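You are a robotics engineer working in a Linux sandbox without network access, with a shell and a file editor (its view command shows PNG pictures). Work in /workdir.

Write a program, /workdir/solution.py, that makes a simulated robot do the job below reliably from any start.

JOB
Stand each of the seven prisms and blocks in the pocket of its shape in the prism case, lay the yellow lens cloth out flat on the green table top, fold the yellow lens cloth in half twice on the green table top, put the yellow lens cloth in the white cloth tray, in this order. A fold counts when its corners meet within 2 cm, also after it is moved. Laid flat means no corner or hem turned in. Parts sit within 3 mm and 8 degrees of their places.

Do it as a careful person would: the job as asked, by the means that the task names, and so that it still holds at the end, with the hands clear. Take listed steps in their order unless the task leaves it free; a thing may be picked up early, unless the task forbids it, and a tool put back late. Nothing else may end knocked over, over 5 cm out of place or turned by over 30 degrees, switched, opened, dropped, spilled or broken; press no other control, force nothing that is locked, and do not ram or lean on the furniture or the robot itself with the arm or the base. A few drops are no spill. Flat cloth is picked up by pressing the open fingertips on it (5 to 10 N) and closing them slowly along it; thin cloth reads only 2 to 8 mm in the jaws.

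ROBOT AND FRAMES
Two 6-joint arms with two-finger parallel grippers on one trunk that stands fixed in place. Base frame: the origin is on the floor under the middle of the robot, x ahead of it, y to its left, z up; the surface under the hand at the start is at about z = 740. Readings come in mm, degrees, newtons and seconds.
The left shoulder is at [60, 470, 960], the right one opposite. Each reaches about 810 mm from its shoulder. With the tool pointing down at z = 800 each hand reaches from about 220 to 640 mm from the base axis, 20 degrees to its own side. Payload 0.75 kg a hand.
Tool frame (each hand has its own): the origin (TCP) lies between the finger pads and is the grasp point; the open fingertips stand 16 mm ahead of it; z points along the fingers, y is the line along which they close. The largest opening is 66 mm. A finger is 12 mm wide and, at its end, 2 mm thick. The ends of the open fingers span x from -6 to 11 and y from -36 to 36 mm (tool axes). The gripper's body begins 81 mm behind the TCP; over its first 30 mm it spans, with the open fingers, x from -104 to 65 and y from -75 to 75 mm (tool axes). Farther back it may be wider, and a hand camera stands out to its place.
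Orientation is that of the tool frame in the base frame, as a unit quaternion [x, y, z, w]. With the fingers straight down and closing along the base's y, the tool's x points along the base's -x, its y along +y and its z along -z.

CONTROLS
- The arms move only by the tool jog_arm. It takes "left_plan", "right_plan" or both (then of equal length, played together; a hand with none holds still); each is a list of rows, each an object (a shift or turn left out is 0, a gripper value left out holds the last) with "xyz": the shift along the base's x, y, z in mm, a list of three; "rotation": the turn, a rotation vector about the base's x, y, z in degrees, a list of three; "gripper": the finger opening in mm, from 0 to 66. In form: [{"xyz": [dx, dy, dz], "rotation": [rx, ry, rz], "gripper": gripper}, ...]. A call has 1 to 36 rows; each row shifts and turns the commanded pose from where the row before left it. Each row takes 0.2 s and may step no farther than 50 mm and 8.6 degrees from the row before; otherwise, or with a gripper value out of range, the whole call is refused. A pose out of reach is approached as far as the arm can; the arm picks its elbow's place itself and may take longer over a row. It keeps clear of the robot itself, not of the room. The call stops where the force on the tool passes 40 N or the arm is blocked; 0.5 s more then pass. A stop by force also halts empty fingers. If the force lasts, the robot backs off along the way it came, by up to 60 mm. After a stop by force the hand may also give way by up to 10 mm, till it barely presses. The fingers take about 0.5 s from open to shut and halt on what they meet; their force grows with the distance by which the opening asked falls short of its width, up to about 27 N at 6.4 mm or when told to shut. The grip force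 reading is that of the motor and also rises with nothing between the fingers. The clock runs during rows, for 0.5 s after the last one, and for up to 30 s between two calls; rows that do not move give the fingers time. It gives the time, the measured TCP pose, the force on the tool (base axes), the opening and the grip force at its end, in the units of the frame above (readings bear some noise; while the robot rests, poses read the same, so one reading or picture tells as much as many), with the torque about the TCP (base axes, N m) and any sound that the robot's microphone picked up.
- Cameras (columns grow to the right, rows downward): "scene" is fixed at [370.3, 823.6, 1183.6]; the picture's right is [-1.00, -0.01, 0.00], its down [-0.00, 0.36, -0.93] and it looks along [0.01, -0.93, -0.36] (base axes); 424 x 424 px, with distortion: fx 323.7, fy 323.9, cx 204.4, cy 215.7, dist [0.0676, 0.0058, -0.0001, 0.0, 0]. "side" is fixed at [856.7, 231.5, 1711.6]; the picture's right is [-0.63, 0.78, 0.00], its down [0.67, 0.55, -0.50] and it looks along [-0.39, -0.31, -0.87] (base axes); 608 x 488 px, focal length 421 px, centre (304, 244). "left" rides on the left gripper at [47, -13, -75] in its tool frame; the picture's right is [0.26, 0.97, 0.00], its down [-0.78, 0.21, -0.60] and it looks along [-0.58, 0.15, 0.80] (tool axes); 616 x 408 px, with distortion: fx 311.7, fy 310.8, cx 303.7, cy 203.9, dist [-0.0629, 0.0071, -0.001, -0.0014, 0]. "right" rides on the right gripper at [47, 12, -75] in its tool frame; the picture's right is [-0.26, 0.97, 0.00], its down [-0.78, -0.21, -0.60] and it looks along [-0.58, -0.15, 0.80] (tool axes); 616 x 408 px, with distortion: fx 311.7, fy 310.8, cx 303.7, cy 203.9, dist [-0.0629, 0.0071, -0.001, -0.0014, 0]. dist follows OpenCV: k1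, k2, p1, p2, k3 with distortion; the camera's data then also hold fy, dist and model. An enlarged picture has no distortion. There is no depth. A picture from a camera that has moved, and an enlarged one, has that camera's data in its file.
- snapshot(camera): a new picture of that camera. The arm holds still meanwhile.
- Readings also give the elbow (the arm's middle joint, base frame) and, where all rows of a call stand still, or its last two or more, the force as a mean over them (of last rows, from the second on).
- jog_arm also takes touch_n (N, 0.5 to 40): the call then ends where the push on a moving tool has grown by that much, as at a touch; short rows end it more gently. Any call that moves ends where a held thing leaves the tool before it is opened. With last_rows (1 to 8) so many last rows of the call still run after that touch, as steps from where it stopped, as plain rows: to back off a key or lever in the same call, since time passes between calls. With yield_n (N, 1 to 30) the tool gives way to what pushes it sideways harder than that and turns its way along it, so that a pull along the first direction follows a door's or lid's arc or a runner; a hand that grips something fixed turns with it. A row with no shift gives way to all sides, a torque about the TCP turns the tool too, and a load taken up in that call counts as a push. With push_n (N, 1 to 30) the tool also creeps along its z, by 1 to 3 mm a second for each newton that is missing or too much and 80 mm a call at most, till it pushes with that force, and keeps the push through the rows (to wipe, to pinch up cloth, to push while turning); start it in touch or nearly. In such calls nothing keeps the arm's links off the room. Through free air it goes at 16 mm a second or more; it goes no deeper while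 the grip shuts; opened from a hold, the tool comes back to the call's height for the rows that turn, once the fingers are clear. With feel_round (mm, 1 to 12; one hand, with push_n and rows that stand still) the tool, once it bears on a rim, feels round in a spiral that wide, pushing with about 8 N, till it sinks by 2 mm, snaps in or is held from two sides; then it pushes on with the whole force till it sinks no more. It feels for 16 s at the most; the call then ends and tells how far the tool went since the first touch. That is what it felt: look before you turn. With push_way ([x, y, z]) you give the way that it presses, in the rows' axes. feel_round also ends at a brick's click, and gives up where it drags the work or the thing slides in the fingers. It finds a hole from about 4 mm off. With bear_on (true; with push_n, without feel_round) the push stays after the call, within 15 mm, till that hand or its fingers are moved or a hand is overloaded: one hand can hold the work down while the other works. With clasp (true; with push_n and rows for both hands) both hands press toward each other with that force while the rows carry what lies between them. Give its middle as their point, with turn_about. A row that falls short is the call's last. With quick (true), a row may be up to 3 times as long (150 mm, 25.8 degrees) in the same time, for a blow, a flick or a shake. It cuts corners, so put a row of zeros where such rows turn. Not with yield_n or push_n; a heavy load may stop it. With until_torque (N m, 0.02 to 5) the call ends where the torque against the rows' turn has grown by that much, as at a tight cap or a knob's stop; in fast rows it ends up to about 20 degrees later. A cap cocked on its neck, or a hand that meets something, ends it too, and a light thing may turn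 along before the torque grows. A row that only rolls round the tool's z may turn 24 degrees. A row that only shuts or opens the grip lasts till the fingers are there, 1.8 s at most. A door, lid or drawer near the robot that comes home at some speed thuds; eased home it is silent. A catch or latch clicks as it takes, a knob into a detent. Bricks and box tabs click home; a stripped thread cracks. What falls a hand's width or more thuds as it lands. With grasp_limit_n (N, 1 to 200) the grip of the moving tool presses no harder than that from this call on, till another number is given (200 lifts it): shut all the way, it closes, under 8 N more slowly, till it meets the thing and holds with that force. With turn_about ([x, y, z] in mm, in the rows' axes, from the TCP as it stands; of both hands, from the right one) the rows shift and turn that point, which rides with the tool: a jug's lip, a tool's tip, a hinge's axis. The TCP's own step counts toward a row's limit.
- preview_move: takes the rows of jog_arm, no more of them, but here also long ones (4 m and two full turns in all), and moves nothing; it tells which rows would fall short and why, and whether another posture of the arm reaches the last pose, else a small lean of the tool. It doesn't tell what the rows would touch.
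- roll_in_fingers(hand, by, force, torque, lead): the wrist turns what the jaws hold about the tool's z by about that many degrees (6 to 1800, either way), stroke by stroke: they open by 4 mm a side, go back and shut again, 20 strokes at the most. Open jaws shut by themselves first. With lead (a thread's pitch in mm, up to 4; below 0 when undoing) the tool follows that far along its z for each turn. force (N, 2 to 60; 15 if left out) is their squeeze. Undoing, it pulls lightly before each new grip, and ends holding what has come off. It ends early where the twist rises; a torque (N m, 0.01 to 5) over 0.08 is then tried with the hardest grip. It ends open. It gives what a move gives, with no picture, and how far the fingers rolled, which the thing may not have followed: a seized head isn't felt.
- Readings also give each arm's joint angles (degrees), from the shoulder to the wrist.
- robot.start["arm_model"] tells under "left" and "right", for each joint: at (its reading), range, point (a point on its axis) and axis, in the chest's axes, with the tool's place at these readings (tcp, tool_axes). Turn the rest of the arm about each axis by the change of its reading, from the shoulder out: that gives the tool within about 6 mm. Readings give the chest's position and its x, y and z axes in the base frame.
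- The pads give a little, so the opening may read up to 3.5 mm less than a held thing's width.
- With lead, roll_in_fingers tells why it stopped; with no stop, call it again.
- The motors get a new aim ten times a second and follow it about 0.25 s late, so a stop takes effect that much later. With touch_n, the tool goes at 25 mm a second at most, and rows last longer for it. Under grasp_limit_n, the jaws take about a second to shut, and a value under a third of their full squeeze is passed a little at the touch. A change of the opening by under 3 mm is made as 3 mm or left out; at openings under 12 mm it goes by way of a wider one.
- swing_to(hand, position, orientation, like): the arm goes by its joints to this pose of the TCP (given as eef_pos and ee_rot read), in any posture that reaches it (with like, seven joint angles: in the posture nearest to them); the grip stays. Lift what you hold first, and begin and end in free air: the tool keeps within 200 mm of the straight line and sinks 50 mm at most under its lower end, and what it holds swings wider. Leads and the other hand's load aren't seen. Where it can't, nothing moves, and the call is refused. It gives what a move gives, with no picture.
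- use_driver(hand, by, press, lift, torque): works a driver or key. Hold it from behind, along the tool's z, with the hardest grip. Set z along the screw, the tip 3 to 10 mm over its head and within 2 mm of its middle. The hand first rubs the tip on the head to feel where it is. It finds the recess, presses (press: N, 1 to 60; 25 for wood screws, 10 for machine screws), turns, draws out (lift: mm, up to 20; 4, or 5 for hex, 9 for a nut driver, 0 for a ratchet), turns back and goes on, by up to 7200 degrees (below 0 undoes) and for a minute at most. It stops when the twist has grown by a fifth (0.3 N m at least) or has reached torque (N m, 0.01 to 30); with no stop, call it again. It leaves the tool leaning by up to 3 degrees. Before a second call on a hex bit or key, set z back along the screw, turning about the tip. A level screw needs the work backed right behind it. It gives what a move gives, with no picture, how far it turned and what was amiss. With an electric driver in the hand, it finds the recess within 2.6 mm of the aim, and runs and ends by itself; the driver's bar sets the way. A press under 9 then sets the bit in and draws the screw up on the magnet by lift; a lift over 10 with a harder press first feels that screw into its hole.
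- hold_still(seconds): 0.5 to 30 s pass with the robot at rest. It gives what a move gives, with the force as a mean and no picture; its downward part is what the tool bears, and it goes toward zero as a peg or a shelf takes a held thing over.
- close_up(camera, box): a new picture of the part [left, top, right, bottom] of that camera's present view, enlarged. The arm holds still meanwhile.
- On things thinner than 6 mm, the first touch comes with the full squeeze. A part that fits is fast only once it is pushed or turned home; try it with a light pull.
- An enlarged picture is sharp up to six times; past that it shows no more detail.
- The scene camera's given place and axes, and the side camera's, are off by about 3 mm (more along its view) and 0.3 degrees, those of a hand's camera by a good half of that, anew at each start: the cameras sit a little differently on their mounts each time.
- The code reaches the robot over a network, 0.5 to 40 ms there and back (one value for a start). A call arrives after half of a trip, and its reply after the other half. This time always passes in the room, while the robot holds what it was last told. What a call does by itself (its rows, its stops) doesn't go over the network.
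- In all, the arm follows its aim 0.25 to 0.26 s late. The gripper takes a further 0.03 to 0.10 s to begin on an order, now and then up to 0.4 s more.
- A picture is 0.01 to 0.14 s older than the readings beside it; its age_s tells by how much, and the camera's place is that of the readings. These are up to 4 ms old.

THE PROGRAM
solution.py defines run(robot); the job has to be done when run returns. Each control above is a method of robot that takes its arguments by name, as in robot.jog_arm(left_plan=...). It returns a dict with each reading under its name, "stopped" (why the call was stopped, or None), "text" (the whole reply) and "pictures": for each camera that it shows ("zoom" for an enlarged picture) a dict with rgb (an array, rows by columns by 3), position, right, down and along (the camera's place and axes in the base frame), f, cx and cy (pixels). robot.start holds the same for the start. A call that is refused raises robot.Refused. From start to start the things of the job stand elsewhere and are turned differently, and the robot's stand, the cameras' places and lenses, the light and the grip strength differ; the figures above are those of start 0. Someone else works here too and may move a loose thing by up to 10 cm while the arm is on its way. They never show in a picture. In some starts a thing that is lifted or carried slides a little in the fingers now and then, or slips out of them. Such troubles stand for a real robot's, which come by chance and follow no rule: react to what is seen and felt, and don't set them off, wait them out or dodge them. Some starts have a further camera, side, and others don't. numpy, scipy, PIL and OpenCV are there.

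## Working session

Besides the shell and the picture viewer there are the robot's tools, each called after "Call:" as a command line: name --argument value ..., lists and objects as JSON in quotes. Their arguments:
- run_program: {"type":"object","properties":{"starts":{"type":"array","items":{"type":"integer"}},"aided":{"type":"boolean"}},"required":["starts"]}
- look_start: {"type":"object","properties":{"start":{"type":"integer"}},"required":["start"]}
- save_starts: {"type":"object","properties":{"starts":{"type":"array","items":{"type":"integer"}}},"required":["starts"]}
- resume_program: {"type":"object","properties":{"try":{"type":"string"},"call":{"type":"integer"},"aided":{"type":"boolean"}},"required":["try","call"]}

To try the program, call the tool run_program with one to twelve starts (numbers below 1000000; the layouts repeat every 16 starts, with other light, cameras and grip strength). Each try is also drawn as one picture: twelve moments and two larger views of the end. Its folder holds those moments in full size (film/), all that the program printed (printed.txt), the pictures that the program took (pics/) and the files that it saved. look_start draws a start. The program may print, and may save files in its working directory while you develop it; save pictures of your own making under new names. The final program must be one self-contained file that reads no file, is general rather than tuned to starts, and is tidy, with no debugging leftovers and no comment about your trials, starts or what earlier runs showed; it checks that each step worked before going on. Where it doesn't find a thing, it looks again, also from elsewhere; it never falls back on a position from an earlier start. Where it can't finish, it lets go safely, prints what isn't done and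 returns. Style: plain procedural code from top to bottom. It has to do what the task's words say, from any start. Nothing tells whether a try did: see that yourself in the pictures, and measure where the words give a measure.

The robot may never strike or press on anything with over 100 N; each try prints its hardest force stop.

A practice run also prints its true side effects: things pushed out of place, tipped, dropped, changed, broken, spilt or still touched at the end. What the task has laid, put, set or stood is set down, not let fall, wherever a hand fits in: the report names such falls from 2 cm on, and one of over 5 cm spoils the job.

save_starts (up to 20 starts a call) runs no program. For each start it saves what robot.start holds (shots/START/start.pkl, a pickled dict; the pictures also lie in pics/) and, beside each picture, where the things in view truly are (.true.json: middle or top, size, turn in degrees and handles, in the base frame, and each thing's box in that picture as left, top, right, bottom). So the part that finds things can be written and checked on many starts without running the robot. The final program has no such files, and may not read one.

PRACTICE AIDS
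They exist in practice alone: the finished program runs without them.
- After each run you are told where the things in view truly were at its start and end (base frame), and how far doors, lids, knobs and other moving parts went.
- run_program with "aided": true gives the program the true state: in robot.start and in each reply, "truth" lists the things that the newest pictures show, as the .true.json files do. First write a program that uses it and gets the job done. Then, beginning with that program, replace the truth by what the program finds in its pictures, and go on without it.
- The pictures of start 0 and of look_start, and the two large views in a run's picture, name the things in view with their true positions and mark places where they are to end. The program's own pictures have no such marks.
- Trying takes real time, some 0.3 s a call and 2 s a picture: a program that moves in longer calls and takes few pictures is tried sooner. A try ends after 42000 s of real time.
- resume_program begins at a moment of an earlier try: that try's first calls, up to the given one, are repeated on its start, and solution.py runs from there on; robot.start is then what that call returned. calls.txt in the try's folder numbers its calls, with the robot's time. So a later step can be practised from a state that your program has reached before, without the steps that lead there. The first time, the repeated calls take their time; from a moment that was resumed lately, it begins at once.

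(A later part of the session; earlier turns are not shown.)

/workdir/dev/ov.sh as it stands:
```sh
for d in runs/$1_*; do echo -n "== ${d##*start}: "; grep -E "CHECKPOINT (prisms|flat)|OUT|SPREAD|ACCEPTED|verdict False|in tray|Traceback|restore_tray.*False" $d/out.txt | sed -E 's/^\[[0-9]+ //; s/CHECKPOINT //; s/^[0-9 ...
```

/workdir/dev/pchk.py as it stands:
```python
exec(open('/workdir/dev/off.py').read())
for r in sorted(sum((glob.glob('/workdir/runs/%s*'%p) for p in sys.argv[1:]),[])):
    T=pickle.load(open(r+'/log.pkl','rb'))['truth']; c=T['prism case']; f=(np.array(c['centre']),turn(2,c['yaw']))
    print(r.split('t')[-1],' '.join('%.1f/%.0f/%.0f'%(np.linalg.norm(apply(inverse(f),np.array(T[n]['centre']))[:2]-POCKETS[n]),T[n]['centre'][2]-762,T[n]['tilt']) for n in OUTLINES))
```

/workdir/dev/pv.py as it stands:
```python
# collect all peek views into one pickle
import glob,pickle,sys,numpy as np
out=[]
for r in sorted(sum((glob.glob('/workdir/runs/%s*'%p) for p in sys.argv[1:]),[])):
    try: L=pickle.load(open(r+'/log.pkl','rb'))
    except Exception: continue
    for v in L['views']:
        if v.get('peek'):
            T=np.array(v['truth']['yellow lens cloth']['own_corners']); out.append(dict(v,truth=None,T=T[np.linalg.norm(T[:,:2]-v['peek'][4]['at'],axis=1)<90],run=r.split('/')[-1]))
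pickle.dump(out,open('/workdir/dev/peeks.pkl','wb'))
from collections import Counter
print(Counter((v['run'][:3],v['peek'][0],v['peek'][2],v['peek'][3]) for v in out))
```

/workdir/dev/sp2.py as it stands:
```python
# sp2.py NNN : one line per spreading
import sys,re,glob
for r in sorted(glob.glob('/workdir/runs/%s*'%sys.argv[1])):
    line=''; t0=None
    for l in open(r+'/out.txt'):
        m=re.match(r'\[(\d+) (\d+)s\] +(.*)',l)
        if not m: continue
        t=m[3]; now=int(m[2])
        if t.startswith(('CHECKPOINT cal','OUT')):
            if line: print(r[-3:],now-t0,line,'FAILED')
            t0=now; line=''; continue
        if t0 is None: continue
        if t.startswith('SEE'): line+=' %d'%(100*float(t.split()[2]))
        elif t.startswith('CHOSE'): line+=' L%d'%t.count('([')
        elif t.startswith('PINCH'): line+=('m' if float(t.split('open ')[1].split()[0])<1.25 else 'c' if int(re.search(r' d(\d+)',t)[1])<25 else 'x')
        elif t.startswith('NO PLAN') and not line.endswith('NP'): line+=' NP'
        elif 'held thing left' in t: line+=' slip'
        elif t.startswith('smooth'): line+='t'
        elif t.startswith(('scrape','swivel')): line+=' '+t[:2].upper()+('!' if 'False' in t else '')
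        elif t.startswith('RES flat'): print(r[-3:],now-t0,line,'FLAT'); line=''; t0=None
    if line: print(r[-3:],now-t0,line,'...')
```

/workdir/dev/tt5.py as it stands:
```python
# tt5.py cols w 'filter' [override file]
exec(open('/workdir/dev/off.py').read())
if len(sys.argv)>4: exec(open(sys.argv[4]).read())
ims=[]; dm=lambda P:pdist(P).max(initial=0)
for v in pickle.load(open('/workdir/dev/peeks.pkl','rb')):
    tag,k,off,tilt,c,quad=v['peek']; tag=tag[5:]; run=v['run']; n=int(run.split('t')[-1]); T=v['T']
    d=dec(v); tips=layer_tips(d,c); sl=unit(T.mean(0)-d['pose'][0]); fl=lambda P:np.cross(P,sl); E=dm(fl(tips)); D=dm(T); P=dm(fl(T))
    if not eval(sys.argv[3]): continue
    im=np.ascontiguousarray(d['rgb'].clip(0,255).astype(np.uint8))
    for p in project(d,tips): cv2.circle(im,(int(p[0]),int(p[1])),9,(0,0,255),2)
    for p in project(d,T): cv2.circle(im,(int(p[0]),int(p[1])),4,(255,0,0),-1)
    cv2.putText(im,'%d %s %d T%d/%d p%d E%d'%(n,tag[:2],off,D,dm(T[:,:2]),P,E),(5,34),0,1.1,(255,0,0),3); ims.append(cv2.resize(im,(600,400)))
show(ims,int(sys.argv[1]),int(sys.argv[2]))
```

Call:
run_program --starts '[141,142,143,144,146,147,148,149,150,151,152,153]' --aided true

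```text
start 141: the program ran to its end; ended at 2911 s after 1591 calls; force stops 5, the hardest at 64 N; side effects: none; picture: runs/118_start141/film.png
truly, at the start (base frame, mm): prism case middle [589.0, 407.0, 749.0], turned 28.0 degrees; triangular prism middle [302.0, 316.0, 761.0], turned -66.0 degrees; half round block middle [298.0, 473.0, 761.0], turned -99.0 degrees; right angle prism middle [358.0, 509.0, 761.0], turned -39.0 degrees; oblong block middle [293.0, 393.0, 761.0], turned -11.0 degrees; round rod lens middle [384.0, 257.0, 758.0], turned -56.0 degrees; splitter cube middle [365.0, 435.0, 761.0], turned -95.0 degrees; trapezoid prism middle [375.0, 337.0, 761.0], turned -167.0 degrees; yellow lens cloth middle [611.0, -298.0, 755.0], its own corners [[576.0, -217.0, 741.0], [640.0, -278.0, 741.0], [683.0, -424.0, 741.0], [572.0, -355.0, 741.0]], 22% lying open; green table top top [635.0, 350.0, 740.0], turned -90.0 degrees; white cloth tray inside top [368.0, -220.0, 743.0], turned -85.0 degrees; black pad middle [325.0, 398.0, 743.0], turned -91.0 degrees; white cloth tray middle [368.0, -220.0, 752.0], turned -85.0 degrees
truly, at the end (base frame, mm): prism case middle [586.0, 407.0, 749.0], turned 29.0 degrees; triangular prism middle [500.0, 393.0, 762.0], turned -91.0 degrees; half round block middle [565.0, 437.0, 762.0], turned 29.0 degrees; right angle prism middle [646.0, 480.0, 762.0], turned 29.0 degrees; oblong block middle [522.0, 330.0, 762.0], turned 29.0 degrees; round rod lens middle [568.0, 358.0, 762.0], turned -25.0 degrees; splitter cube middle [618.0, 385.0, 762.0], turned -61.0 degrees; trapezoid prism middle [679.0, 418.0, 762.0], turned 29.0 degrees; yellow lens cloth middle [523.0, -54.0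, 743.0], its own corners [[557.0, -142.0, 743.0], [553.0, -144.0, 743.0], [543.0, -142.0, 741.0], [557.0, -131.0, 756.0]], 25% lying open; green table top top [635.0, 350.0, 740.0], turned -90.0 degrees; white cloth tray inside top [367.0, -213.0, 743.0], turned -84.0 degrees; black pad middle [325.0, 398.0, 743.0], turned -91.0 degrees; white cloth tray middle [367.0, -213.0, 752.0], turned -84.0 degrees
Not done: folding the cloth twice with its corners meeting
Not done: putting the cloth in the tray

start 142: the program ran to its end; ended at 2526 s after 1383 calls; force stops 0; side effects: none; picture: runs/118_start142/film.png
truly, at the start (base frame, mm): prism case middle [533.0, 257.0, 749.0], turned -65.0 degrees; triangular prism middle [250.0, 103.0, 749.0], turned 161.0 degrees; half round block middle [280.0, 357.0, 761.0], turned -74.0 degrees; right angle prism middle [346.0, 351.0, 761.0], turned -27.0 degrees; oblong block middle [253.0, 245.0, 761.0], turned -10.0 degrees; round rod lens middle [319.0, 104.0, 755.0], turned -153.0 degrees; splitter cube middle [361.0, 260.0, 758.0], turned -177.0 degrees; trapezoid prism middle [332.0, 203.0, 761.0], turned 172.0 degrees; yellow lens cloth middle [538.0, -396.0, 760.0], its own corners [[531.0, -310.0, 741.0], [566.0, -400.0, 744.0], [564.0, -526.0, 741.0], [509.0, -399.0, 760.0]], 19% lying open; green table top top [585.0, 200.0, 740.0], turned -90.0 degrees; white cloth tray inside top [339.0, -387.0, 743.0], turned -101.0 degrees; black pad middle [285.0, 250.0, 743.0], turned -90.0 degrees; white cloth tray middle [339.0, -387.0, 752.0], turned -101.0 degrees
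truly, at the end (base frame, mm): prism case middle [543.0, 250.0, 749.0], turned -65.0 degrees; triangular prism middle [531.0, 346.0, 762.0], turned -125.0 degrees; half round block middle [576.0, 270.0, 762.0], turned -65.0 degrees; right angle prism middle [611.0, 186.0, 762.0], turned -66.0 degrees; oblong block middle [472.0, 320.0, 762.0], turned 115.0 degrees; round rod lens middle [496.0, 272.0, 762.0], turned -128.0 degrees; splitter cube middle [520.0, 220.0, 762.0], turned 115.0 degrees; trapezoid prism middle [548.0, 158.0, 762.0], turned -66.0 degrees; yellow lens cloth middle [365.0, -389.0, 747.0], its own corners [[313.0, -307.0, 748.0], [315.0, -304.0, 745.0], [330.0, -309.0, 763.0], [324.0, -307.0, 752.0]], 27% lying open; green table top top [585.0, 200.0, 740.0], turned -90.0 degrees; white cloth tray inside top [364.0, -386.0, 743.0], turned -104.0 degrees; white cloth tray middle [364.0, -386.0, 752.0], turned -104.0 degrees; black pad middle [285.0, 250.0, 743.0], turned -90.0 degrees; blue t-shirt middle [537.0, 773.0, 784.0], its own corners (two of the hem, then the upper outer ends) [[443.0, 764.0, 743.0], [547.0, 791.0, 742.0], [456.0, 644.0, 752.0], [468.0, 832.0, 741.0]], the middle of its top edge [647.0, 740.0, 745.0], 12% lying open
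Not done: folding the cloth twice with its corners meeting
Not done: putting the cloth in the tray

start 143: the program ran to its end; ended at 2971 s after 1535 calls; force stops 0; side effects: none; picture: runs/118_start143/film.png
truly, at the start (base frame, mm): prism case middle [567.0, 135.0, 749.0], turned 54.0 degrees; triangular prism middle [310.0, 92.0, 761.0], turned -5.0 degrees; half round block middle [298.0, 269.0, 761.0], turned -97.0 degrees; right angle prism middle [362.0, 280.0, 761.0], turned -79.0 degrees; oblong block middle [292.0, 347.0, 751.0], turned -97.0 degrees; round rod lens middle [388.0, 43.0, 753.0], turned 1.0 degrees; splitter cube middle [412.0, 233.0, 752.0], turned 103.0 degrees; trapezoid prism middle [358.0, 161.0, 761.0], turned -101.0 degrees; yellow lens cloth middle [588.0, -404.0, 755.0], its own corners [[531.0, -339.0, 741.0], [600.0, -397.0, 741.0], [668.0, -513.0, 741.0], [558.0, -409.0, 772.0]], 20% lying open; green table top top [635.0, 150.0, 740.0], turned -90.0 degrees; white cloth tray inside top [393.0, -432.0, 743.0], turned -97.0 degrees; white cloth tray middle [393.0, -432.0, 752.0], turned -97.0 degrees; black pad middle [328.0, 195.0, 743.0], turned -89.0 degrees
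truly, at the end (base frame, mm): prism case middle [568.0, 136.0, 749.0], turned 56.0 degrees; triangular prism middle [498.0, 83.0, 762.0], turned -64.0 degrees; half round block middle [534.0, 152.0, 762.0], turned 57.0 degrees; right angle prism middle [586.0, 227.0, 762.0], turned 56.0 degrees; oblong block middle [545.0, 37.0, 762.0], turned -124.0 degrees; round rod lens middle [573.0, 83.0, 762.0], turned 121.0 degrees; splitter cube middle [606.0, 131.0, 762.0], turned 56.0 degrees; trapezoid prism middle [644.0, 187.0, 762.0], turned 55.0 degrees; yellow lens cloth middle [393.0, -434.0, 747.0], its own corners [[319.0, -376.0, 745.0], [323.0, -370.0, 745.0], [325.0, -366.0, 751.0], [322.0, -369.0, 752.0]], 26% lying open; green table top top [635.0, 150.0, 740.0], turned -90.0 degrees; white cloth tray inside top [407.0, -427.0, 743.0], turned -96.0 degrees; white cloth tray middle [407.0, -427.0, 752.0], turned -96.0 degrees; black pad middle [328.0, 195.0, 743.0], turned -89.0 degrees; blue t-shirt middle [587.0, 722.0, 784.0], its own corners (two of the hem, then the upper outer ends) [[493.0, 714.0, 743.0], [598.0, 741.0, 742.0], [507.0, 593.0, 752.0], [518.0, 782.0, 741.0]], the middle of its top edge [698.0, 690.0, 745.0], 12% lying open

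start 144: the program ran to its end; ended at 3227 s after 1713 calls; force stops 1, the hardest at 52 N; side effects: none; picture: runs/118_start144/film.png
truly, at the start (base frame, mm): prism case middle [592.0, 110.0, 749.0], turned -123.0 degrees; triangular prism middle [319.0, 67.0, 759.0], turned 80.0 degrees; half round block middle [307.0, 275.0, 761.0], turned -98.0 degrees; right angle prism middle [370.0, 285.0, 761.0], turned -80.0 degrees; oblong block middle [303.0, 195.0, 761.0], turned -10.0 degrees; round rod lens middle [398.0, 50.0, 753.0], turned 7.0 degrees; splitter cube middle [365.0, 228.0, 761.0], turned -70.0 degrees; trapezoid prism middle [421.0, 179.0, 755.0], turned -93.0 degrees; yellow lens cloth middle [595.0, -417.0, 765.0], its own corners [[605.0, -320.0, 741.0], [604.0, -425.0, 740.0], [601.0, -554.0, 741.0], [546.0, -415.0, 761.0]], 20% lying open; green table top top [635.0, 150.0, 740.0], turned -90.0 degrees; white cloth tray inside top [376.0, -453.0, 743.0], turned -86.0 degrees; black pad middle [335.0, 200.0, 743.0], turned -90.0 degrees; white cloth tray middle [376.0, -453.0, 752.0], turned -86.0 degrees
truly, at the end (base frame, mm): prism case middle [597.0, 112.0, 749.0], turned -123.0 degrees; triangular prism middle [677.0, 164.0, 762.0], turned -123.0 degrees; half round block middle [631.0, 95.0, 762.0], turned -123.0 degrees; right angle prism middle [579.0, 20.0, 762.0], turned -123.0 degrees; oblong block middle [619.0, 210.0, 762.0], turned -123.0 degrees; round rod lens middle [591.0, 164.0, 762.0], turned 16.0 degrees; splitter cube middle [559.0, 116.0, 762.0], turned 147.0 degrees; trapezoid prism middle [522.0, 59.0, 762.0], turned -123.0 degrees; yellow lens cloth middle [364.0, -463.0,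 747.0], its own corners [[281.0, -422.0, 756.0], [277.0, -427.0, 749.0], [278.0, -429.0, 749.0], [282.0, -424.0, 748.0]], 26% lying open; green table top top [635.0, 150.0, 740.0], turned -90.0 degrees; white cloth tray inside top [379.0, -446.0, 743.0], turned -85.0 degrees; white cloth tray middle [379.0, -446.0, 752.0], turned -85.0 degrees; black pad middle [335.0, 200.0, 743.0], turned -90.0 degrees; blue t-shirt middle [587.0, 722.0, 784.0], its own corners (two of the hem, then the upper outer ends) [[493.0, 714.0, 743.0], [598.0, 741.0, 742.0], [507.0, 593.0, 752.0], [518.0, 782.0, 741.0]], the middle of its top edge [698.0, 690.0, 745.0], 12% lying open

start 146: the program ran to its end; ended at 3176 s after 1694 calls; force stops 1, the hardest at 51 N; side effects: none; picture: runs/118_start146/film.png
truly, at the start (base frame, mm): prism case middle [595.0, 148.0, 749.0], turned 59.0 degrees; triangular prism middle [310.0, 96.0, 761.0], turned 166.0 degrees; half round block middle [312.0, 303.0, 761.0], turned 87.0 degrees; right angle prism middle [392.0, 304.0, 761.0], turned 145.0 degrees; oblong block middle [308.0, 196.0, 761.0], turned -10.0 degrees; round rod lens middle [400.0, 104.0, 761.0], turned -106.0 degrees; splitter cube middle [359.0, 234.0, 761.0], turned 96.0 degrees; trapezoid prism middle [388.0, 161.0, 761.0], turned 113.0 degrees; yellow lens cloth middle [555.0, -416.0, 763.0], its own corners [[519.0, -325.0, 741.0], [560.0, -422.0, 740.0], [642.0, -512.0, 741.0], [488.0, -449.0, 762.0]], 21% lying open; green table top top [635.0, 150.0, 740.0], turned -90.0 degrees; white cloth tray inside top [369.0, -392.0, 743.0], turned -79.0 degrees; black pad middle [340.0, 201.0, 743.0], turned -90.0 degrees; white cloth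 tray middle [369.0, -392.0, 752.0], turned -79.0 degrees
truly, at the end (base frame, mm): prism case middle [607.0, 148.0, 749.0], turned 60.0 degrees; triangular prism middle [529.0, 92.0, 762.0], turned 60.0 degrees; half round block middle [572.0, 163.0, 762.0], turned 59.0 degrees; right angle prism middle [620.0, 241.0, 762.0], turned 60.0 degrees; oblong block middle [590.0, 49.0, 762.0], turned -120.0 degrees; round rod lens middle [615.0, 96.0, 762.0], turned -52.0 degrees; splitter cube middle [644.0, 145.0, 762.0], turned -120.0 degrees; trapezoid prism middle [679.0, 203.0, 762.0], turned 59.0 degrees; yellow lens cloth middle [358.0, -396.0, 747.0], its own corners [[280.0, -346.0, 754.0], [276.0, -350.0, 746.0], [280.0, -347.0, 748.0], [283.0, -342.0, 749.0]], 26% lying open; green table top top [635.0, 150.0, 740.0], turned -90.0 degrees; white cloth tray inside top [370.0, -387.0, 743.0], turned -80.0 degrees; white cloth tray middle [370.0, -387.0, 752.0], turned -80.0 degrees; black pad middle [340.0, 201.0, 743.0], turned -90.0 degrees; blue t-shirt middle [587.0, 722.0, 784.0], its own corners (two of the hem, then the upper outer ends) [[493.0, 714.0, 743.0], [598.0, 741.0, 742.0], [507.0, 593.0, 752.0], [518.0, 782.0, 741.0]], the middle of its top edge [698.0, 690.0, 745.0], 12% lying open
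Not done: folding the cloth twice with its corners meeting
Not done: putting the cloth in the tray

start 147: the program ran to its end; ended at 2859 s after 1568 calls; force stops 0; side effects: none; picture: runs/118_start147/film.png
truly, at the start (base frame, mm): prism case middle [592.0, 361.0, 749.0], turned 171.0 degrees; triangular prism middle [308.0, 332.0, 761.0], turned -164.0 degrees; half round block middle [306.0, 475.0, 761.0], turned -98.0 degrees; right angle prism middle [383.0, 513.0, 761.0], turned -52.0 degrees; oblong block middle [303.0, 395.0, 761.0], turned -10.0 degrees; round rod lens middle [385.0, 339.0, 761.0], turned 2.0 degrees; splitter cube middle [365.0, 428.0, 761.0], turned -70.0 degrees; trapezoid prism middle [410.0, 398.0, 757.0], turned -96.0 degrees; yellow lens cloth middle [576.0, -270.0, 758.0], its own corners [[520.0, -188.0, 741.0], [578.0, -225.0, 741.0], [643.0, -383.0, 741.0], [527.0, -318.0, 741.0]], 24% lying open; green table top top [635.0, 350.0, 740.0], turned -90.0 degrees; white cloth tray inside top [384.0, -163.0, 743.0], turned -104.0 degrees; black pad middle [335.0, 400.0, 743.0], turned -90.0 degrees; white cloth tray middle [384.0, -163.0, 752.0], turned -104.0 degrees
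truly, at the end (base frame, mm): prism case middle [599.0, 362.0, 749.0], turned 171.0 degrees; triangular prism middle [687.0, 318.0, 762.0], turned -69.0 degrees; half round block middle [598.0, 324.0, 762.0], turned 171.0 degrees; right angle prism middle [508.0, 339.0, 762.0], turned 171.0 degrees; oblong block middle [698.0, 383.0, 762.0], turned 170.0 degrees; round rod lens middle [644.0, 388.0, 762.0], turned 43.0 degrees; splitter cube middle [588.0, 398.0, 762.0], turned -99.0 degrees; trapezoid prism middle [522.0, 409.0, 762.0], turned 171.0 degrees; yellow lens cloth middle [457.0, 23.0, 744.0], its own corners [[306.0, 9.0, 742.0], [345.0, 169.0, 741.0], [613.0, 97.0, 741.0], [549.0, -41.0, 752.0]], 70% lying open; green table top top [635.0, 350.0, 740.0], turned -90.0 degrees; white cloth tray inside top [408.0, -161.0, 743.0], turned -105.0 degrees; black pad middle [334.0, 400.0, 743.0], turned -90.0 degrees; white cloth tray middle [408.0, -161.0, 752.0], turned -105.0 degrees
Not done: laying the cloth out flat
Not done: folding the cloth twice with its corners meeting
Not done: putting the cloth in the tray

start 148: the program ran to its end; ended at 2958 s after 1568 calls; force stops 1, the hardest at 52 N; side effects: none; picture: runs/118_start148/film.png
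truly, at the start (base frame, mm): prism case middle [584.0, 200.0, 749.0], turned -50.0 degrees; triangular prism middle [313.0, 132.0, 761.0], turned -165.0 degrees; half round block middle [294.0, 276.0, 761.0], turned -88.0 degrees; right angle prism middle [357.0, 328.0, 761.0], turned -38.0 degrees; oblong block middle [303.0, 211.0, 761.0], turned -8.0 degrees; round rod lens middle [381.0, 122.0, 761.0], turned -80.0 degrees; splitter cube middle [359.0, 240.0, 761.0], turned -60.0 degrees; trapezoid prism middle [370.0, 178.0, 761.0], turned -92.0 degrees; yellow lens cloth middle [596.0, -466.0, 757.0], its own corners [[605.0, -364.0, 743.0], [602.0, -464.0, 741.0], [629.0, -601.0, 741.0], [539.0, -517.0, 753.0]], 22% lying open; green table top top [635.0, 150.0, 740.0], turned -90.0 degrees; white cloth tray inside top [385.0, -420.0, 743.0], turned -83.0 degrees; black pad middle [334.0, 207.0, 743.0], turned -80.0 degrees; white cloth tray middle [385.0, -420.0, 752.0], turned -83.0 degrees
truly, at the end (base frame, mm): prism case middle [597.0, 195.0, 749.0], turned -50.0 degrees; triangular prism middle [567.0, 277.0, 762.0], turned -170.0 degrees; half round block middle [623.0, 223.0, 762.0], turned -51.0 degrees; right angle prism middle [679.0, 151.0, 762.0], turned -51.0 degrees; oblong block middle [510.0, 244.0, 762.0], turned 130.0 degrees; round rod lens middle [545.0, 203.0, 762.0], turned -60.0 degrees; splitter cube middle [582.0, 160.0, 762.0], turned -141.0 degrees; trapezoid prism middle [625.0, 108.0, 762.0], turned -51.0 degrees; yellow lens cloth middle [385.0, -413.0, 748.0], its own corners [[313.0, -351.0, 745.0], [318.0, -348.0, 749.0], [316.0, -349.0, 748.0], [314.0, -353.0, 746.0]], 25% lying open; green table top top [635.0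, 150.0, 740.0], turned -90.0 degrees; white cloth tray inside top [384.0, -416.0, 743.0], turned -84.0 degrees; white cloth tray middle [384.0, -416.0, 752.0], turned -84.0 degrees; black pad middle [336.0, 205.0, 743.0], turned -80.0 degrees; blue t-shirt middle [587.0, 722.0, 784.0], its own corners (two of the hem, then the upper outer ends) [[493.0, 714.0, 743.0], [598.0, 741.0, 742.0], [507.0, 593.0, 752.0], [518.0, 782.0, 741.0]], the middle of its top edge [698.0, 690.0, 745.0], 12% lying open

start 149: the program ran to its end; ended at 3092 s after 1640 calls; force stops 0; side effects: none; picture: runs/118_start149/film.png
truly, at the start (base frame, mm): prism case middle [575.0, 342.0, 749.0], turned 96.0 degrees; triangular prism middle [302.0, 299.0, 761.0], turned -60.0 degrees; half round block middle [307.0, 475.0, 761.0], turned -98.0 degrees; right angle prism middle [348.0, 543.0, 758.0], turned 105.0 degrees; oblong block middle [300.0, 366.0, 761.0], turned -161.0 degrees; round rod lens middle [375.0, 251.0, 753.0], turned -180.0 degrees; splitter cube middle [413.0, 430.0, 758.0], turned -81.0 degrees; trapezoid prism middle [366.0, 344.0, 761.0], turned -5.0 degrees; yellow lens cloth middle [595.0, -212.0, 760.0], its own corners [[570.0, -127.0, 741.0], [598.0, -208.0, 740.0], [661.0, -331.0, 741.0], [571.0, -242.0, 765.0]], 19% lying open; green table top top [635.0, 350.0, 740.0], turned -90.0 degrees; white cloth tray inside top [394.0, -195.0, 743.0], turned -98.0 degrees; black pad middle [335.0, 400.0, 743.0], turned -90.0 degrees; white cloth tray middle [394.0, -195.0, 752.0], turned -98.0 degrees
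truly, at the end (base frame, mm): prism case middle [577.0, 342.0, 749.0], turned 95.0 degrees; triangular prism middle [556.0, 255.0, 762.0], turned -25.0 degrees; half round block middle [541.0, 333.0, 762.0], turned 95.0 degrees; right angle prism middle [534.0, 424.0, 762.0], turned 95.0 degrees; oblong block middle [622.0, 251.0, 762.0], turned 95.0 degrees; round rod lens middle [615.0, 305.0, 762.0], turned 90.0 degrees; splitter cube middle [610.0, 362.0, 762.0], turned -85.0 degrees; trapezoid prism middle [603.0, 430.0, 762.0], turned 94.0 degrees; yellow lens cloth middle [569.0, -61.0, 745.0], its own corners [[614.0, -146.0, 745.0], [617.0, -121.0, 742.0], [613.0, -112.0, 759.0], [612.0, -132.0, 766.0]], 24% lying open; green table top top [635.0, 350.0, 740.0], turned -90.0 degrees; white cloth tray inside top [407.0, -192.0, 743.0], turned -99.0 degrees; black pad middle [335.0, 400.0, 743.0], turned -90.0 degrees; white cloth tray middle [407.0, -192.0, 752.0], turned -99.0 degrees
Not done: folding the cloth twice with its corners meeting
Not done: putting the cloth in the tray

start 150: the program ran to its end; ended at 3196 s after 1672 calls; force stops 0; side effects: none; picture: runs/118_start150/film.png
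truly, at the start (base frame, mm): prism case middle [564.0, 422.0, 749.0], turned 102.0 degrees; triangular prism middle [302.0, 303.0, 761.0], turned -25.0 degrees; half round block middle [307.0, 475.0, 761.0], turned -98.0 degrees; right angle prism middle [384.0, 506.0, 761.0], turned -7.0 degrees; oblong block middle [303.0, 395.0, 761.0], turned -10.0 degrees; round rod lens middle [394.0, 250.0, 755.0], turned 120.0 degrees; splitter cube middle [365.0, 428.0, 761.0], turned -70.0 degrees; trapezoid prism middle [387.0, 361.0, 761.0], turned -44.0 degrees; yellow lens cloth middle [612.0, -292.0, 757.0], its own corners [[560.0, -193.0, 741.0], [636.0, -259.0, 741.0], [694.0, -429.0, 741.0], [573.0, -268.0, 763.0]], 22% lying open; green table top top [635.0, 350.0, 740.0], turned -90.0 degrees; white cloth tray inside top [380.0, -208.0, 743.0], turned -76.0 degrees; white cloth tray middle [380.0, -208.0, 752.0], turned -76.0 degrees; black pad middle [335.0, 400.0, 743.0], turned -90.0 degrees
truly, at the end (base frame, mm): prism case middle [569.0, 422.0, 749.0], turned 102.0 degrees; triangular prism middle [558.0, 334.0, 762.0], turned -19.0 degrees; half round block middle [534.0, 409.0, 762.0], turned 102.0 degrees; right angle prism middle [517.0, 499.0, 762.0], turned 102.0 degrees; oblong block middle [624.0, 337.0, 762.0], turned 102.0 degrees; round rod lens middle [611.0, 389.0, 762.0], turned 146.0 degrees; splitter cube middle [599.0, 445.0, 762.0], turned -79.0 degrees; trapezoid prism middle [586.0, 512.0, 762.0], turned 102.0 degrees; yellow lens cloth middle [367.0, -216.0, 747.0], its own corners [[294.0, -168.0, 756.0], [290.0, -161.0, 745.0], [285.0, -165.0, 749.0], [289.0, -165.0, 750.0]], 26% lying open; green table top top [635.0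, 350.0, 740.0], turned -90.0 degrees; white cloth tray inside top [374.0, -205.0, 743.0], turned -77.0 degrees; black pad middle [335.0, 400.0, 743.0], turned -90.0 degrees; white cloth tray middle [374.0, -205.0, 752.0], turned -77.0 degrees
Not done: folding the cloth twice with its corners meeting
Not done: putting the cloth in the tray

start 151: the program ran to its end; ended at 2895 s after 1543 calls; force stops 1, the hardest at 40 N; side effects: none; picture: runs/118_start151/film.png
truly, at the start (base frame, mm): prism case middle [563.0, 272.0, 749.0], turned 98.0 degrees; triangular prism middle [318.0, 314.0, 761.0], turned -59.0 degrees; half round block middle [296.0, 470.0, 761.0], turned -92.0 degrees; right angle prism middle [358.0, 486.0, 761.0], turned -74.0 degrees; oblong block middle [300.0, 374.0, 761.0], turned -44.0 degrees; round rod lens middle [383.0, 281.0, 761.0], turned 101.0 degrees; splitter cube middle [359.0, 429.0, 761.0], turned -64.0 degrees; trapezoid prism middle [365.0, 367.0, 761.0], turned -96.0 degrees; yellow lens cloth middle [585.0, -218.0, 763.0], its own corners [[542.0, -127.0, 741.0], [592.0, -215.0, 740.0], [654.0, -334.0, 741.0], [535.0, -246.0, 741.0]], 20% lying open; green table top top [635.0, 350.0, 740.0], turned -90.0 degrees; white cloth tray inside top [376.0, -202.0, 743.0], turned -100.0 degrees; black pad middle [332.0, 398.0, 743.0], turned -84.0 degrees; white cloth tray middle [376.0, -202.0, 752.0], turned -100.0 degrees
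truly, at the end (base frame, mm): prism case middle [569.0, 270.0, 749.0], turned 98.0 degrees; triangular prism middle [553.0, 183.0, 762.0], turned -22.0 degrees; half round block middle [533.0, 260.0, 762.0], turned 98.0 degrees; right angle prism middle [522.0, 350.0, 762.0], turned 98.0 degrees; oblong block middle [618.0, 182.0, 762.0], turned 98.0 degrees; round rod lens middle [609.0, 235.0, 762.0], turned 40.0 degrees; splitter cube middle [601.0, 291.0, 762.0], turned 8.0 degrees; trapezoid prism middle [591.0, 359.0, 762.0], turned 98.0 degrees; yellow lens cloth middle [394.0, -204.0, 747.0], its own corners [[341.0, -123.0, 748.0], [348.0, -122.0, 753.0], [350.0, -123.0, 752.0], [346.0, -118.0, 748.0]], 26% lying open; green table top top [635.0, 350.0, 740.0], turned -90.0 degrees; white cloth tray inside top [395.0, -199.0, 743.0], turned -100.0 degrees; black pad middle [332.0, 398.0, 743.0], turned -84.0 degrees; white cloth tray middle [395.0, -199.0, 752.0], turned -100.0 degrees

start 152: the program ran to its end; ended at 2594 s after 1385 calls; force stops 0; side effects: none; picture: runs/118_start152/film.png
truly, at the start (base frame, mm): prism case middle [551.0, 356.0, 749.0], turned 96.0 degrees; triangular prism middle [317.0, 320.0, 761.0], turned -65.0 degrees; half round block middle [310.0, 477.0, 761.0], turned -98.0 degrees; right angle prism middle [404.0, 532.0, 760.0], turned 130.0 degrees; oblong block middle [307.0, 397.0, 761.0], turned -10.0 degrees; round rod lens middle [372.0, 311.0, 761.0], turned -90.0 degrees; splitter cube middle [373.0, 450.0, 761.0], turned 51.0 degrees; trapezoid prism middle [385.0, 394.0, 761.0], turned -141.0 degrees; yellow lens cloth middle [596.0, -279.0, 757.0], its own corners [[603.0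, -200.0, 741.0], [620.0, -272.0, 741.0], [589.0, -413.0, 742.0], [564.0, -297.0, 766.0]], 19% lying open; green table top top [635.0, 350.0, 740.0], turned -90.0 degrees; white cloth tray inside top [393.0, -221.0, 743.0], turned -102.0 degrees; white cloth tray middle [393.0, -221.0, 752.0], turned -102.0 degrees; black pad middle [339.0, 403.0, 743.0], turned -90.0 degrees
truly, at the end (base frame, mm): prism case middle [558.0, 355.0, 749.0], turned 96.0 degrees; triangular prism middle [538.0, 268.0, 762.0], turned -24.0 degrees; half round block middle [522.0, 346.0, 762.0], turned 96.0 degrees; right angle prism middle [514.0, 437.0, 762.0], turned 96.0 degrees; oblong block middle [603.0, 264.0, 762.0], turned -84.0 degrees; round rod lens middle [596.0, 318.0, 762.0], turned -73.0 degrees; splitter cube middle [591.0, 375.0, 762.0], turned 96.0 degrees; trapezoid prism middle [584.0, 443.0, 762.0], turned 96.0 degrees; yellow lens cloth middle [410.0, -230.0, 747.0], its own corners [[363.0, -149.0, 750.0], [377.0, -142.0, 749.0], [375.0, -148.0, 763.0], [369.0, -147.0, 745.0]], 27% lying open; green table top top [635.0, 350.0, 740.0], turned -90.0 degrees; white cloth tray inside top [413.0, -221.0, 743.0], turned -105.0 degrees; black pad middle [339.0, 403.0, 743.0], turned -90.0 degrees; white cloth tray middle [413.0, -221.0, 752.0], turned -105.0 degrees
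Not done: folding the cloth twice with its corners meeting
Not done: putting the cloth in the tray

start 153: the program ran to its end; ended at 3059 s after 1602 calls; force stops 0; side effects: optics tray was pushed out of place; picture: runs/118_start153/film.png
truly, at the start (base frame, mm): prism case middle [569.0, 392.0, 749.0], turned -59.0 degrees; triangular prism middle [315.0, 281.0, 761.0], turned 114.0 degrees; half round block middle [309.0, 476.0, 761.0], turned -99.0 degrees; right angle prism middle [373.0, 485.0, 761.0], turned -81.0 degrees; oblong block middle [304.0, 396.0, 761.0], turned -11.0 degrees; round rod lens middle [386.0, 279.0, 761.0], turned 14.0 degrees; splitter cube middle [367.0, 428.0, 761.0], turned -71.0 degrees; trapezoid prism middle [366.0, 366.0, 761.0], turned -103.0 degrees; yellow lens cloth middle [656.0, -263.0, 757.0], its own corners [[602.0, -205.0, 741.0], [672.0, -231.0, 741.0], [726.0, -388.0, 741.0], [670.0, -214.0, 746.0]], 20% lying open; green table top top [635.0, 350.0, 740.0], turned -90.0 degrees; white cloth tray inside top [387.0, -147.0, 743.0], turned -72.0 degrees; black pad middle [336.0, 401.0, 743.0], turned -91.0 degrees; white cloth tray middle [387.0, -147.0, 752.0], turned -72.0 degrees
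truly, at the end (base frame, mm): prism case middle [572.0, 392.0, 749.0], turned -59.0 degrees; triangular prism middle [557.0, 478.0, 762.0], turned -179.0 degrees; half round block middle [603.0, 415.0, 762.0], turned -58.0 degrees; right angle prism middle [648.0, 336.0, 762.0], turned -59.0 degrees; oblong block middle [495.0, 454.0, 762.0], turned -59.0 degrees; round rod lens middle [524.0, 408.0, 762.0], turned 31.0 degrees; splitter cube middle [553.0, 359.0, 762.0], turned -60.0 degrees; trapezoid prism middle [587.0, 301.0, 762.0], turned -60.0 degrees; yellow lens cloth middle [421.0, -7.0, 741.0], its own corners [[569.0, -152.0, 753.0], [560.0, 136.0, 752.0], [272.0, 135.0, 742.0], [281.0, -152.0, 743.0]], 99% lying open; green table top top [635.0, 350.0, 740.0], turned -90.0 degrees; white cloth tray inside top [427.0, -425.0, 743.0], turned -69.0 degrees; black pad middle [336.0, 401.0, 743.0], turned -91.0 degrees; white cloth tray middle [427.0, -425.0, 752.0], turned -69.0 degrees
EXC ck']>LIMIT+100 and world.get('phase')=='spread': raise RuntimeError('time')
                                                                              ^^^^^^^^^^^^^^^^^^^^^^^^^^
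RuntimeError: time
```

```bash
cd /workdir; cp -r src src_v14; bash dev/ov.sh 118 | sed -E 's/strip 40 (\[[0-9.]+\]) true [0-9/]+;strip 5/S\1/g; s/packet 40 (\[[0-9.]+\]) true [0-9/]+;packet 5/P\1/g; s/tray 40 (\[[0-9.]+\]) true [0-9/]+;tray 5/T\1/g; s/\.\]/]/g' | cut -c1-900; python3 dev/sp2.py 118 | cut -c1-240; python3 dev/pchk.py 118 | cut -c1-150
```

```text
== 141: 331s] prisms 272;562s] flat 378;S[10] [9] true 10/5;P[10] [10] true 13/13;823s] in tray 7.00;T[8] [12] true 10/9;829s] ACCEPTED;832s] OUT 1;1075s] flat 654;S[11] [5] true 5/4;P[44] [19] true 21/21;1400s] in tray 26.08;T[27] [22] true 22/22;1406s] OUT 1;1802s] flat 1028;S[15] [7] true 13/3;P[24] [31] true 28/28;2027s] OUT 1;2671s] flat 1459;S[17] [12] true 13/11;P[25] [26] true 22/17;2881s] OUT 1;
== 142: 478s] prisms 392;754s] flat 518;S[43] [31] true 48/47;911s] OUT 1;1615s] flat 921;S[1] [1] true 8/8;P[24] [24] true 30/30;1857s] OUT 1;2213s] flat 1209;S[5] [3] true 7/2;packet 40 [11] true 20/14;2497s] in tray 22.63;T[22] [21] true 24/17;2503s] OUT 1;
== 143: 490s] prisms 349;1825s] flat 962;S[20] [27] true 30/30;1973s] OUT 1;2646s] flat 1361;S[7] [8] true 8/8;P[7] [1] true 13/11;2941s] in tray 10.55;T[1] [11] true 13/12;2947s] ACCEPTED;2947s] OUT 3;
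== 144: 387s] prisms 297;737s] flat 465;S[9] [8] true 9/8;packet 40 [16] true 22/22;1039s] in tray 23.24;T[23] [24] true 23/23;1045s] OUT 1;1519s] flat 837;S[6] [6] true 5/4;P[10] [10] true 11/5;1797s] OUT 2;2169s] flat 1164;S[3] [3] true 5/2;P[20] [21] true 25/22;2466s] in tray 9.05;T[20] [21] true 23/20;2472s] OUT 1;2883s] flat 1525;S[2] [3] true 5/3;P[5] [6] true 10/7;3197s] in tray -1.00;T[5] [4] true 10/8;3203s] ACCEPTED;3203s] OUT 3;
== 146: 393s] prisms 288;828s] flat 498;S[16] [12] true 6/6;P[17] [14] true 18/8;1121s] in tray 19.48;T[14] [15] true 15/8;1127s] ACCEPTED;1130s] OUT 1;1434s] flat 805;S[17] [20] true 16/14;1569s] OUT 1;1809s] flat 993;S[5] [3] true 4/3;P[18] [11] true 16/4;2087s] in tray 23.85;T[18] [19] true 18/11;2093s] OUT 1;2278s] flat 1236;S[20] [26] true 10/3;2439s] OUT 1;2867s] flat 1528;S[9] [10] true 10/9;P[16] [16] true 17/16;3146s] in tray 17.55;T[11] [20] true 11/11;3152s] OUT 1;
== 147: 372s] prisms 284;605s] flat 389;S[11] [12] true 12/12;P[8] [9] true 15/15;898s] in tray -2.80;T[6] [5] true 13/13;904s] ACCEPTED;908s] OUT 1;909s] OUT 0;1257s] flat 731;S[4] [1] true 3/3;P[10] [11] true 24/21;1538s] in tray -2.43;T[11] [13] true 24/20;1545s] ACCEPTED;1548s] OUT 1;1549s] OUT 0;1841s] flat 1026;S[24] [21] true 14/8;1968s] OUT 1;2830s] OUT 0;
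== 148: 429s] prisms 328;680s] flat 440;S[8] [9] true 13/12;packet 40 [13] true 18/18;966s] in tray 13.23;T[19] [24] true 19/17;972s] OUT 1;1252s] flat 725;S[7] [8] true 7/1;P[14] [12] true 16/6;1620s] in tray 23.00;T[13] [14] true 14/7;1626s] ACCEPTED;1628s] OUT 1;2637s] flat 1389;S[3] [4] true 4/4;P[5] [5] true 7/6;2929s] in tray 25.00;T[7] [6] true 7/6;2935s] ACCEPTED;2935s] OUT 3;
== 149: 362s] prisms 281;670s] flat 440;S[1] [1] true 10/10;P[24] [26] true 13/13;1014s] OUT 1;1289s] flat 745;S[8] [7] true 3/2;packet 40 [7] true 9/6;1576s] in tray 5.22;T[13] [14] true 14/12;1583s] ACCEPTED;1586s] OUT 1;2100s] flat 1143;S[3] [4] true 3/3;P[12] [15] true 15/14;2362s] in tray 22.41;T[22] [18] true 18/18;2368s] OUT 1;2730s] flat 1467;S[1] [1] true 19/18;3063s] verdict False true 36;3063s] OUT 1;
== 150: 319s] prisms 249;809s] flat 480;S[10] [9] true 10/10;P[11] [6] true 12/12;1078s] in tray 22.55;T[13] [18] true 11/11;1084s] OUT 1;1303s] flat 730;S[6] [5] true 11/6;P[1] [1] true 80/74;1537s] OUT 1;1848s] flat 1008;S[8] [7] true 9/8;P[12] [6] true 20/12;2138s] in tray 23.05;T[13] [19] true 19/9;2144s] OUT 1;2893s] flat 1509;S[8] [1] true 9/7;P[13] [8] true 11/8;3160s] in tray 20.65;T[15] [18] true 14/9;3166s] OUT 1;
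== 151: 370s] prisms 276;793s] flat 477;S[11] [11] true 11/11;P[19] [22] true 23/23;1054s] in tray 16.45;T[19] [21] true 22/22;1060s] OUT 1;1347s] flat 758;1393s] verdict False true 28;1393s] OUT 1;1618s] flat 892;S[33] [18] true 21/14;1758s] OUT 1;2048s] flat 1101;S[18] [27] true 10/9;2167s] OUT 1;2585s] flat 1376;S[1] [7] true 7/7;P[8] [11] true 13/12;2860s] in tray 22.66;T[13] [11] true 10/9;2866s] ACCEPTED;2866s] OUT 3;
== 152: 389s] prisms 318;1288s] flat 751;S[10] [7] true 9/4;P[6] [13] true 15/11;1570s] in tray 5.48;T[15] [19] true 17/15;1577s] OUT 1;2265s] flat 1218;S[10] [7] true 11/9;packet 40 [16] true 19/18;2559s] in tray 18.65;T[35] [37] true 19/15;2566s] OUT 1;
== 153: 417s] prisms 330;687s] flat 451;S[4] [4] true 4/4;P[27] [28] true 29/29;907s] OUT 1;1388s] flat 797;1420s] verdict False true 13;1420s] OUT 1;2191s] flat 1183;S[24] [29] true 10/6;2327s] OUT 1;3059s] Traceback (most recent call last):;
141 203  19 L1x 38 L2xc 79 L2cc 91t 91ttt 92 FLAT
141 243  23 L1c slip 24 L1x 24 L2xc 66 L2cc 89t 89ttt 90 FLAT
141 396  23 L1c 26 L2mcc 30 L2xc 71 L2cc 91t 92t 91 SW 89 SW 90 SC 92ttt 92 SW 92 FLAT
141 644  23 L1mc 39 L2cc 79 L2cc 93t 93ttt 92 SC 93t 93 SW 92 SC 93ttt 92 SW 92 SW 89 SW 92 SW 83 84 L2cc 92t 92ttt 93 FLAT
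142 249  16 L1x 25 L2cc 35 L2cc 85 L2cc 90t 90ttt 91 FLAT
142 704  46 L2mcc 78 L2cc 89 SW 89 L2cc 89tt 90ttt 92 SC 93tt 93 SW 92 SW 92 SC 94t 92 SW 92 SC 94tt 92 93 L2cc 90tt 93ttt 93 FLAT
142 356  21 L1c 40 L2xx 43 L2xc 85 L2xc 90t 90ttt 91 SW 89 SC 93tt 92 FLAT
143 1308  17 L1x slip 17 L1x 33 L2cc NP 31 L2cc 42 L2 41 L2cc 91t 92ttt 92 SW 91 SC 93tt 93 SW 77 77 SW 85 L2cc 93tt 93ttt 93 SC 93tt 93 SW 92 SC 94tt 94 SW 79 79 SW 77 L2xc 68 L2xc 82tt 83t 82 SC 83tt 83 SW 71 71 SW 67 L2cx 80 L2cc 89tt 90
143 673  46 L2cc 45 L2cx 83 L2cc 89 L2cc 91t 91 91 L2cc 91tt 90t 90 SW 84 SC 91tt 92 SW 86 SC 92ttt 91 91 L2cc 90t 91ttt 90 SC 92t 92 FLAT
144 325  19 L1c 36 L2xx 55 L2cc 90tt 91t 90 SW 90 SW 88 SC 91t 90 SW 91 FLAT
144 474  24 L1c 17 L2cc 30 L1 slipc 31 L1c 37 L2xx 77 L2mcc 90t 91tt 91 SW 86 SC 92tt 92 SW 90 FLAT
144 372  23 L2xx 25 L1x 30 L2xx 28 L2xx NP 33 L2xx 52 L2xc 87t 88t 88 SW 89 FLAT
144 411  24 L1c 40 L2cc NP 60 L2cc 92tt 92t 91 SW 91 SC 91tt 91 SW 90 SW 90 SW 90 SW 91 FLAT
146 408  19 L1x 36 L2xx 53 L2cx 48 L2cx 46 L2cc 66 SW 68 L2xc 68 L2cc 93t 93ttt 93 FLAT
146 304  24 L1c 43 L2cx 86t 87ttt 90 SW 88 SW 88 SC 92t 90 SW 92 FLAT
146 240  44 L2xc 53 L2cc 91t 92ttt 92 SC 92t 93 FLAT
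146 185  23 L1c 28 L2cx 61 L2cc 91tt 93t 91 FLAT
146 428  45 L2mcc 28 L1x 47 L2cx 78 L2cc 90tt 91t 90 SC 92t 92 SW 89 SC 92tt 92 FLAT
147 202  20 L1c 30 L2xc 81 L2cc 92t 93ttt 93 FLAT
147 1  24 L0 FAILED
147 348  24 L1x 33 L2cx 51 L2cc 92t 93t 92 SW 92 SC 93tt 93 SW 93 SW 93 FLAT
147 1  24 L0 FAILED
147 292  24 L1x 17 L2xx 60 L2cc 90tt 91ttt 90 SC 91t 92 FLAT
147 862  46 L2cc 79 L2xx 44 L2cx 59 L2cx 56 L2xx 55 L2cc 40 L2cx 55 L2cx 53 L2cx 50 L2cx 32 L2xx 32 L2xx 32 L2cx 27 L2cc 33 L2cc 49 L2xc 60 L2xc 56 L2xc 74 L2xx 36 L2cx FAILED
148 224  19 L1mc 41 L2xc 66 L2cc 91t 91ttt 92 FLAT
148 280  23 L1c 48 L2xc slip 50 L2xc 70 L2cc 91t 91ttt 92 FLAT
148 1009  23 L1c 43 L2cx 87t 87 87 L2cc 71 L2cc 92tt 92tt 92 SC 93tt 93 SW 92 SC 93tt 92 SW 90 SW 82 82 SW 87 L2cc 93tt 93ttt 93 SC 93tt 92 SW 88 SC 93tt 92 SW 91 SW 84 84 L2cc 90t 93t 91 FLAT
149 279  18 L1mmm 19 L1x 23 L2cx 65 SW 73 L2cx 74 L2cc 92t 92t 91 FLAT
149 275  26 L1c 38 L2cc 80 L2xx 71 SW 72 L2xc 88tt 89tt 93 FLAT
149 514  23 L1c 32 L2cc 87t 88ttt 91 SW 92 SC 92tt 93 SW 91 SC 93ttt 94 93 L2cc 93t 92ttt 93 FLAT
149 362  24 L1c 35 L2cx 49 L2cc 49 L1c 53 L2xc 90tt 90t 90 SW 91 SC 92tt 93 FLAT
150 461  18 L1c 28 L2cx 25 L2cc 64 L2cc 90t 89ttt 90 SW 90 SW 88 SC 92t 90 SW 89 SC 92tt 92 FLAT
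150 219  23 L1c 37 L2xc 68 L2cc 92t 91ttt 92 FLAT
150 311  23 L1c 23 L2cx 81 SW 84 L2cc 94tt 93ttt 93 SW 92 SW 93 FLAT
150 749  23 L1c 23 L2xc 21 L2cc 39 L2xx 68 L2cx 76 SW 73 L2cx 79 L2cc 93tt 93ttt 93 SW 92 SC 94tt 93 SW 92 SC 93tt 94 SW 92 SC 94tt 93 FLAT
151 391  18 L1mc 37 L2cx 41 L2cc 89t 89t 88 SC 90t 89 SW 90 SW 86 SW 89 SW 87 SW 88 FLAT
151 287  24 L1c 35 L2xx 47 L2xx 64 L2cc slip 67 L2cc 89t 90ttt 91 FLAT
151 225  42 L2xx 46 L2xx 75 L2cc 89t 90ttt 90 FLAT
151 290  46 L2cmc 45 L2xx 44 L2cx 89t 90ttt 90 SC 91tt 92 FLAT
151 418  46 L2cc 87 L2cc 91t 91t 90 SW 87 SW 90 SW 86 SW 90 SW 84 84 L2cmc 92t 92ttt 92 FLAT
152 870  18 L1mmm 18 L1mc 31 L2xx slip 46 L2cc 46 L2cc 90tt 92tt 92 SW 93 SC 94tt 94 SW 93 SW 94 SW 93 SW 94 SW 93 SC 95ttt 94 94 L2cc 93t 93t 93 SW 93 SC 94tt 95 SW 94 FLAT
152 688  24 L1c 35 L2xx 52 L2 51 L2cc slip 41 L2cc 70 L2cc 92tt 93ttt 93 SC 94tt 93 SW 93 SC 94ttt 94 94 L2cc 93tt 93ttt 93 FLAT
153 242  18 L1x 34 L2xx 63 L2xc 87t 87ttt 89 SW 92 FLAT
153 481  24 L1c 24 L2xx 45 L2cx 63 L2cc 92tt 92t 91 SC 93tt 92 SW 93 SC 93tt 93 SW 90 SW 92 FLAT
153 771  42 L2xx 46 L2xc 28 L2mcc 44 L2cc 72 SW 73 L2cc 92t 92ttt 92 SC 93tt 93 SW 92 SC 94tt 94 SW 91 SC 93ttt 94 94 L2cc 92t 91ttt 92 FLAT
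153 732  47 L2cc 46 L2xx slip 30 L2cc 80 SW 78 L2cx 83 L2xx 78 L2cc 89tt 90tt 92 SC 92tt 92 SW 92 SW 92 SW 93 SC 93tt 94 SW 92 SC 94ttt ...
141 6.5/0/0 1.6/0/0 2.2/0/0 0.8/0/0 0.5/0/0 0.8/0/0 2.2/0/0
142 4.7/0/180 1.2/0/0 1.6/0/0 1.4/0/0 0.7/0/0 0.7/0/0 0.6/0/0
143 6.1/0/0 0.8/0/0 0.5/0/0 1.0/0/180 1.2/0/180 0.3/0/0 0.5/0/0
144 6.8/0/0 0.8/0/0 1.4/0/0 1.1/0/0 0.7/0/180 0.3/0/0 0.3/0/0
146 7.6/0/0 0.6/0/0 1.3/0/0 1.2/0/0 1.5/0/0 1.2/0/0 1.6/0/0
147 6.2/0/0 0.2/0/0 1.0/0/0 0.5/0/0 1.3/0/0 0.5/0/0 1.6/0/0
148 6.3/0/0 0.5/0/0 1.5/0/0 1.0/0/0 0.8/0/0 0.2/0/0 0.6/0/0
149 4.7/0/0 1.2/0/0 0.6/0/0 1.1/0/0 0.7/0/0 0.6/0/0 0.6/0/0
150 5.1/0/0 0.7/0/0 1.2/0/0 0.6/0/0 1.0/0/0 0.8/0/0 1.4/0/0
151 5.7/0/0 0.5/0/0 0.6/0/0 0.3/0/0 0.8/0/0 0.9/0/0 0.2/0/0
152 4.7/0/0 0.8/0/0 0.8/0/0 1.4/0/0 0.8/0/0 1.1/0/0 1.1/0/0
153 6.6/0/0 1.6/0/0 1.2/0/0 2.3/0/0 1.9/0/0 1.7/0/0 0.7/0/0
```

```bash
cd /workdir && python3 dev/pv.py 10 11 >/dev/null && python3 dev/tt5.py 5 360 "run[:3]=='118' and tag!='strip' and (E>D+5.5 or E<D-7)"
```

```text
(no output)
```

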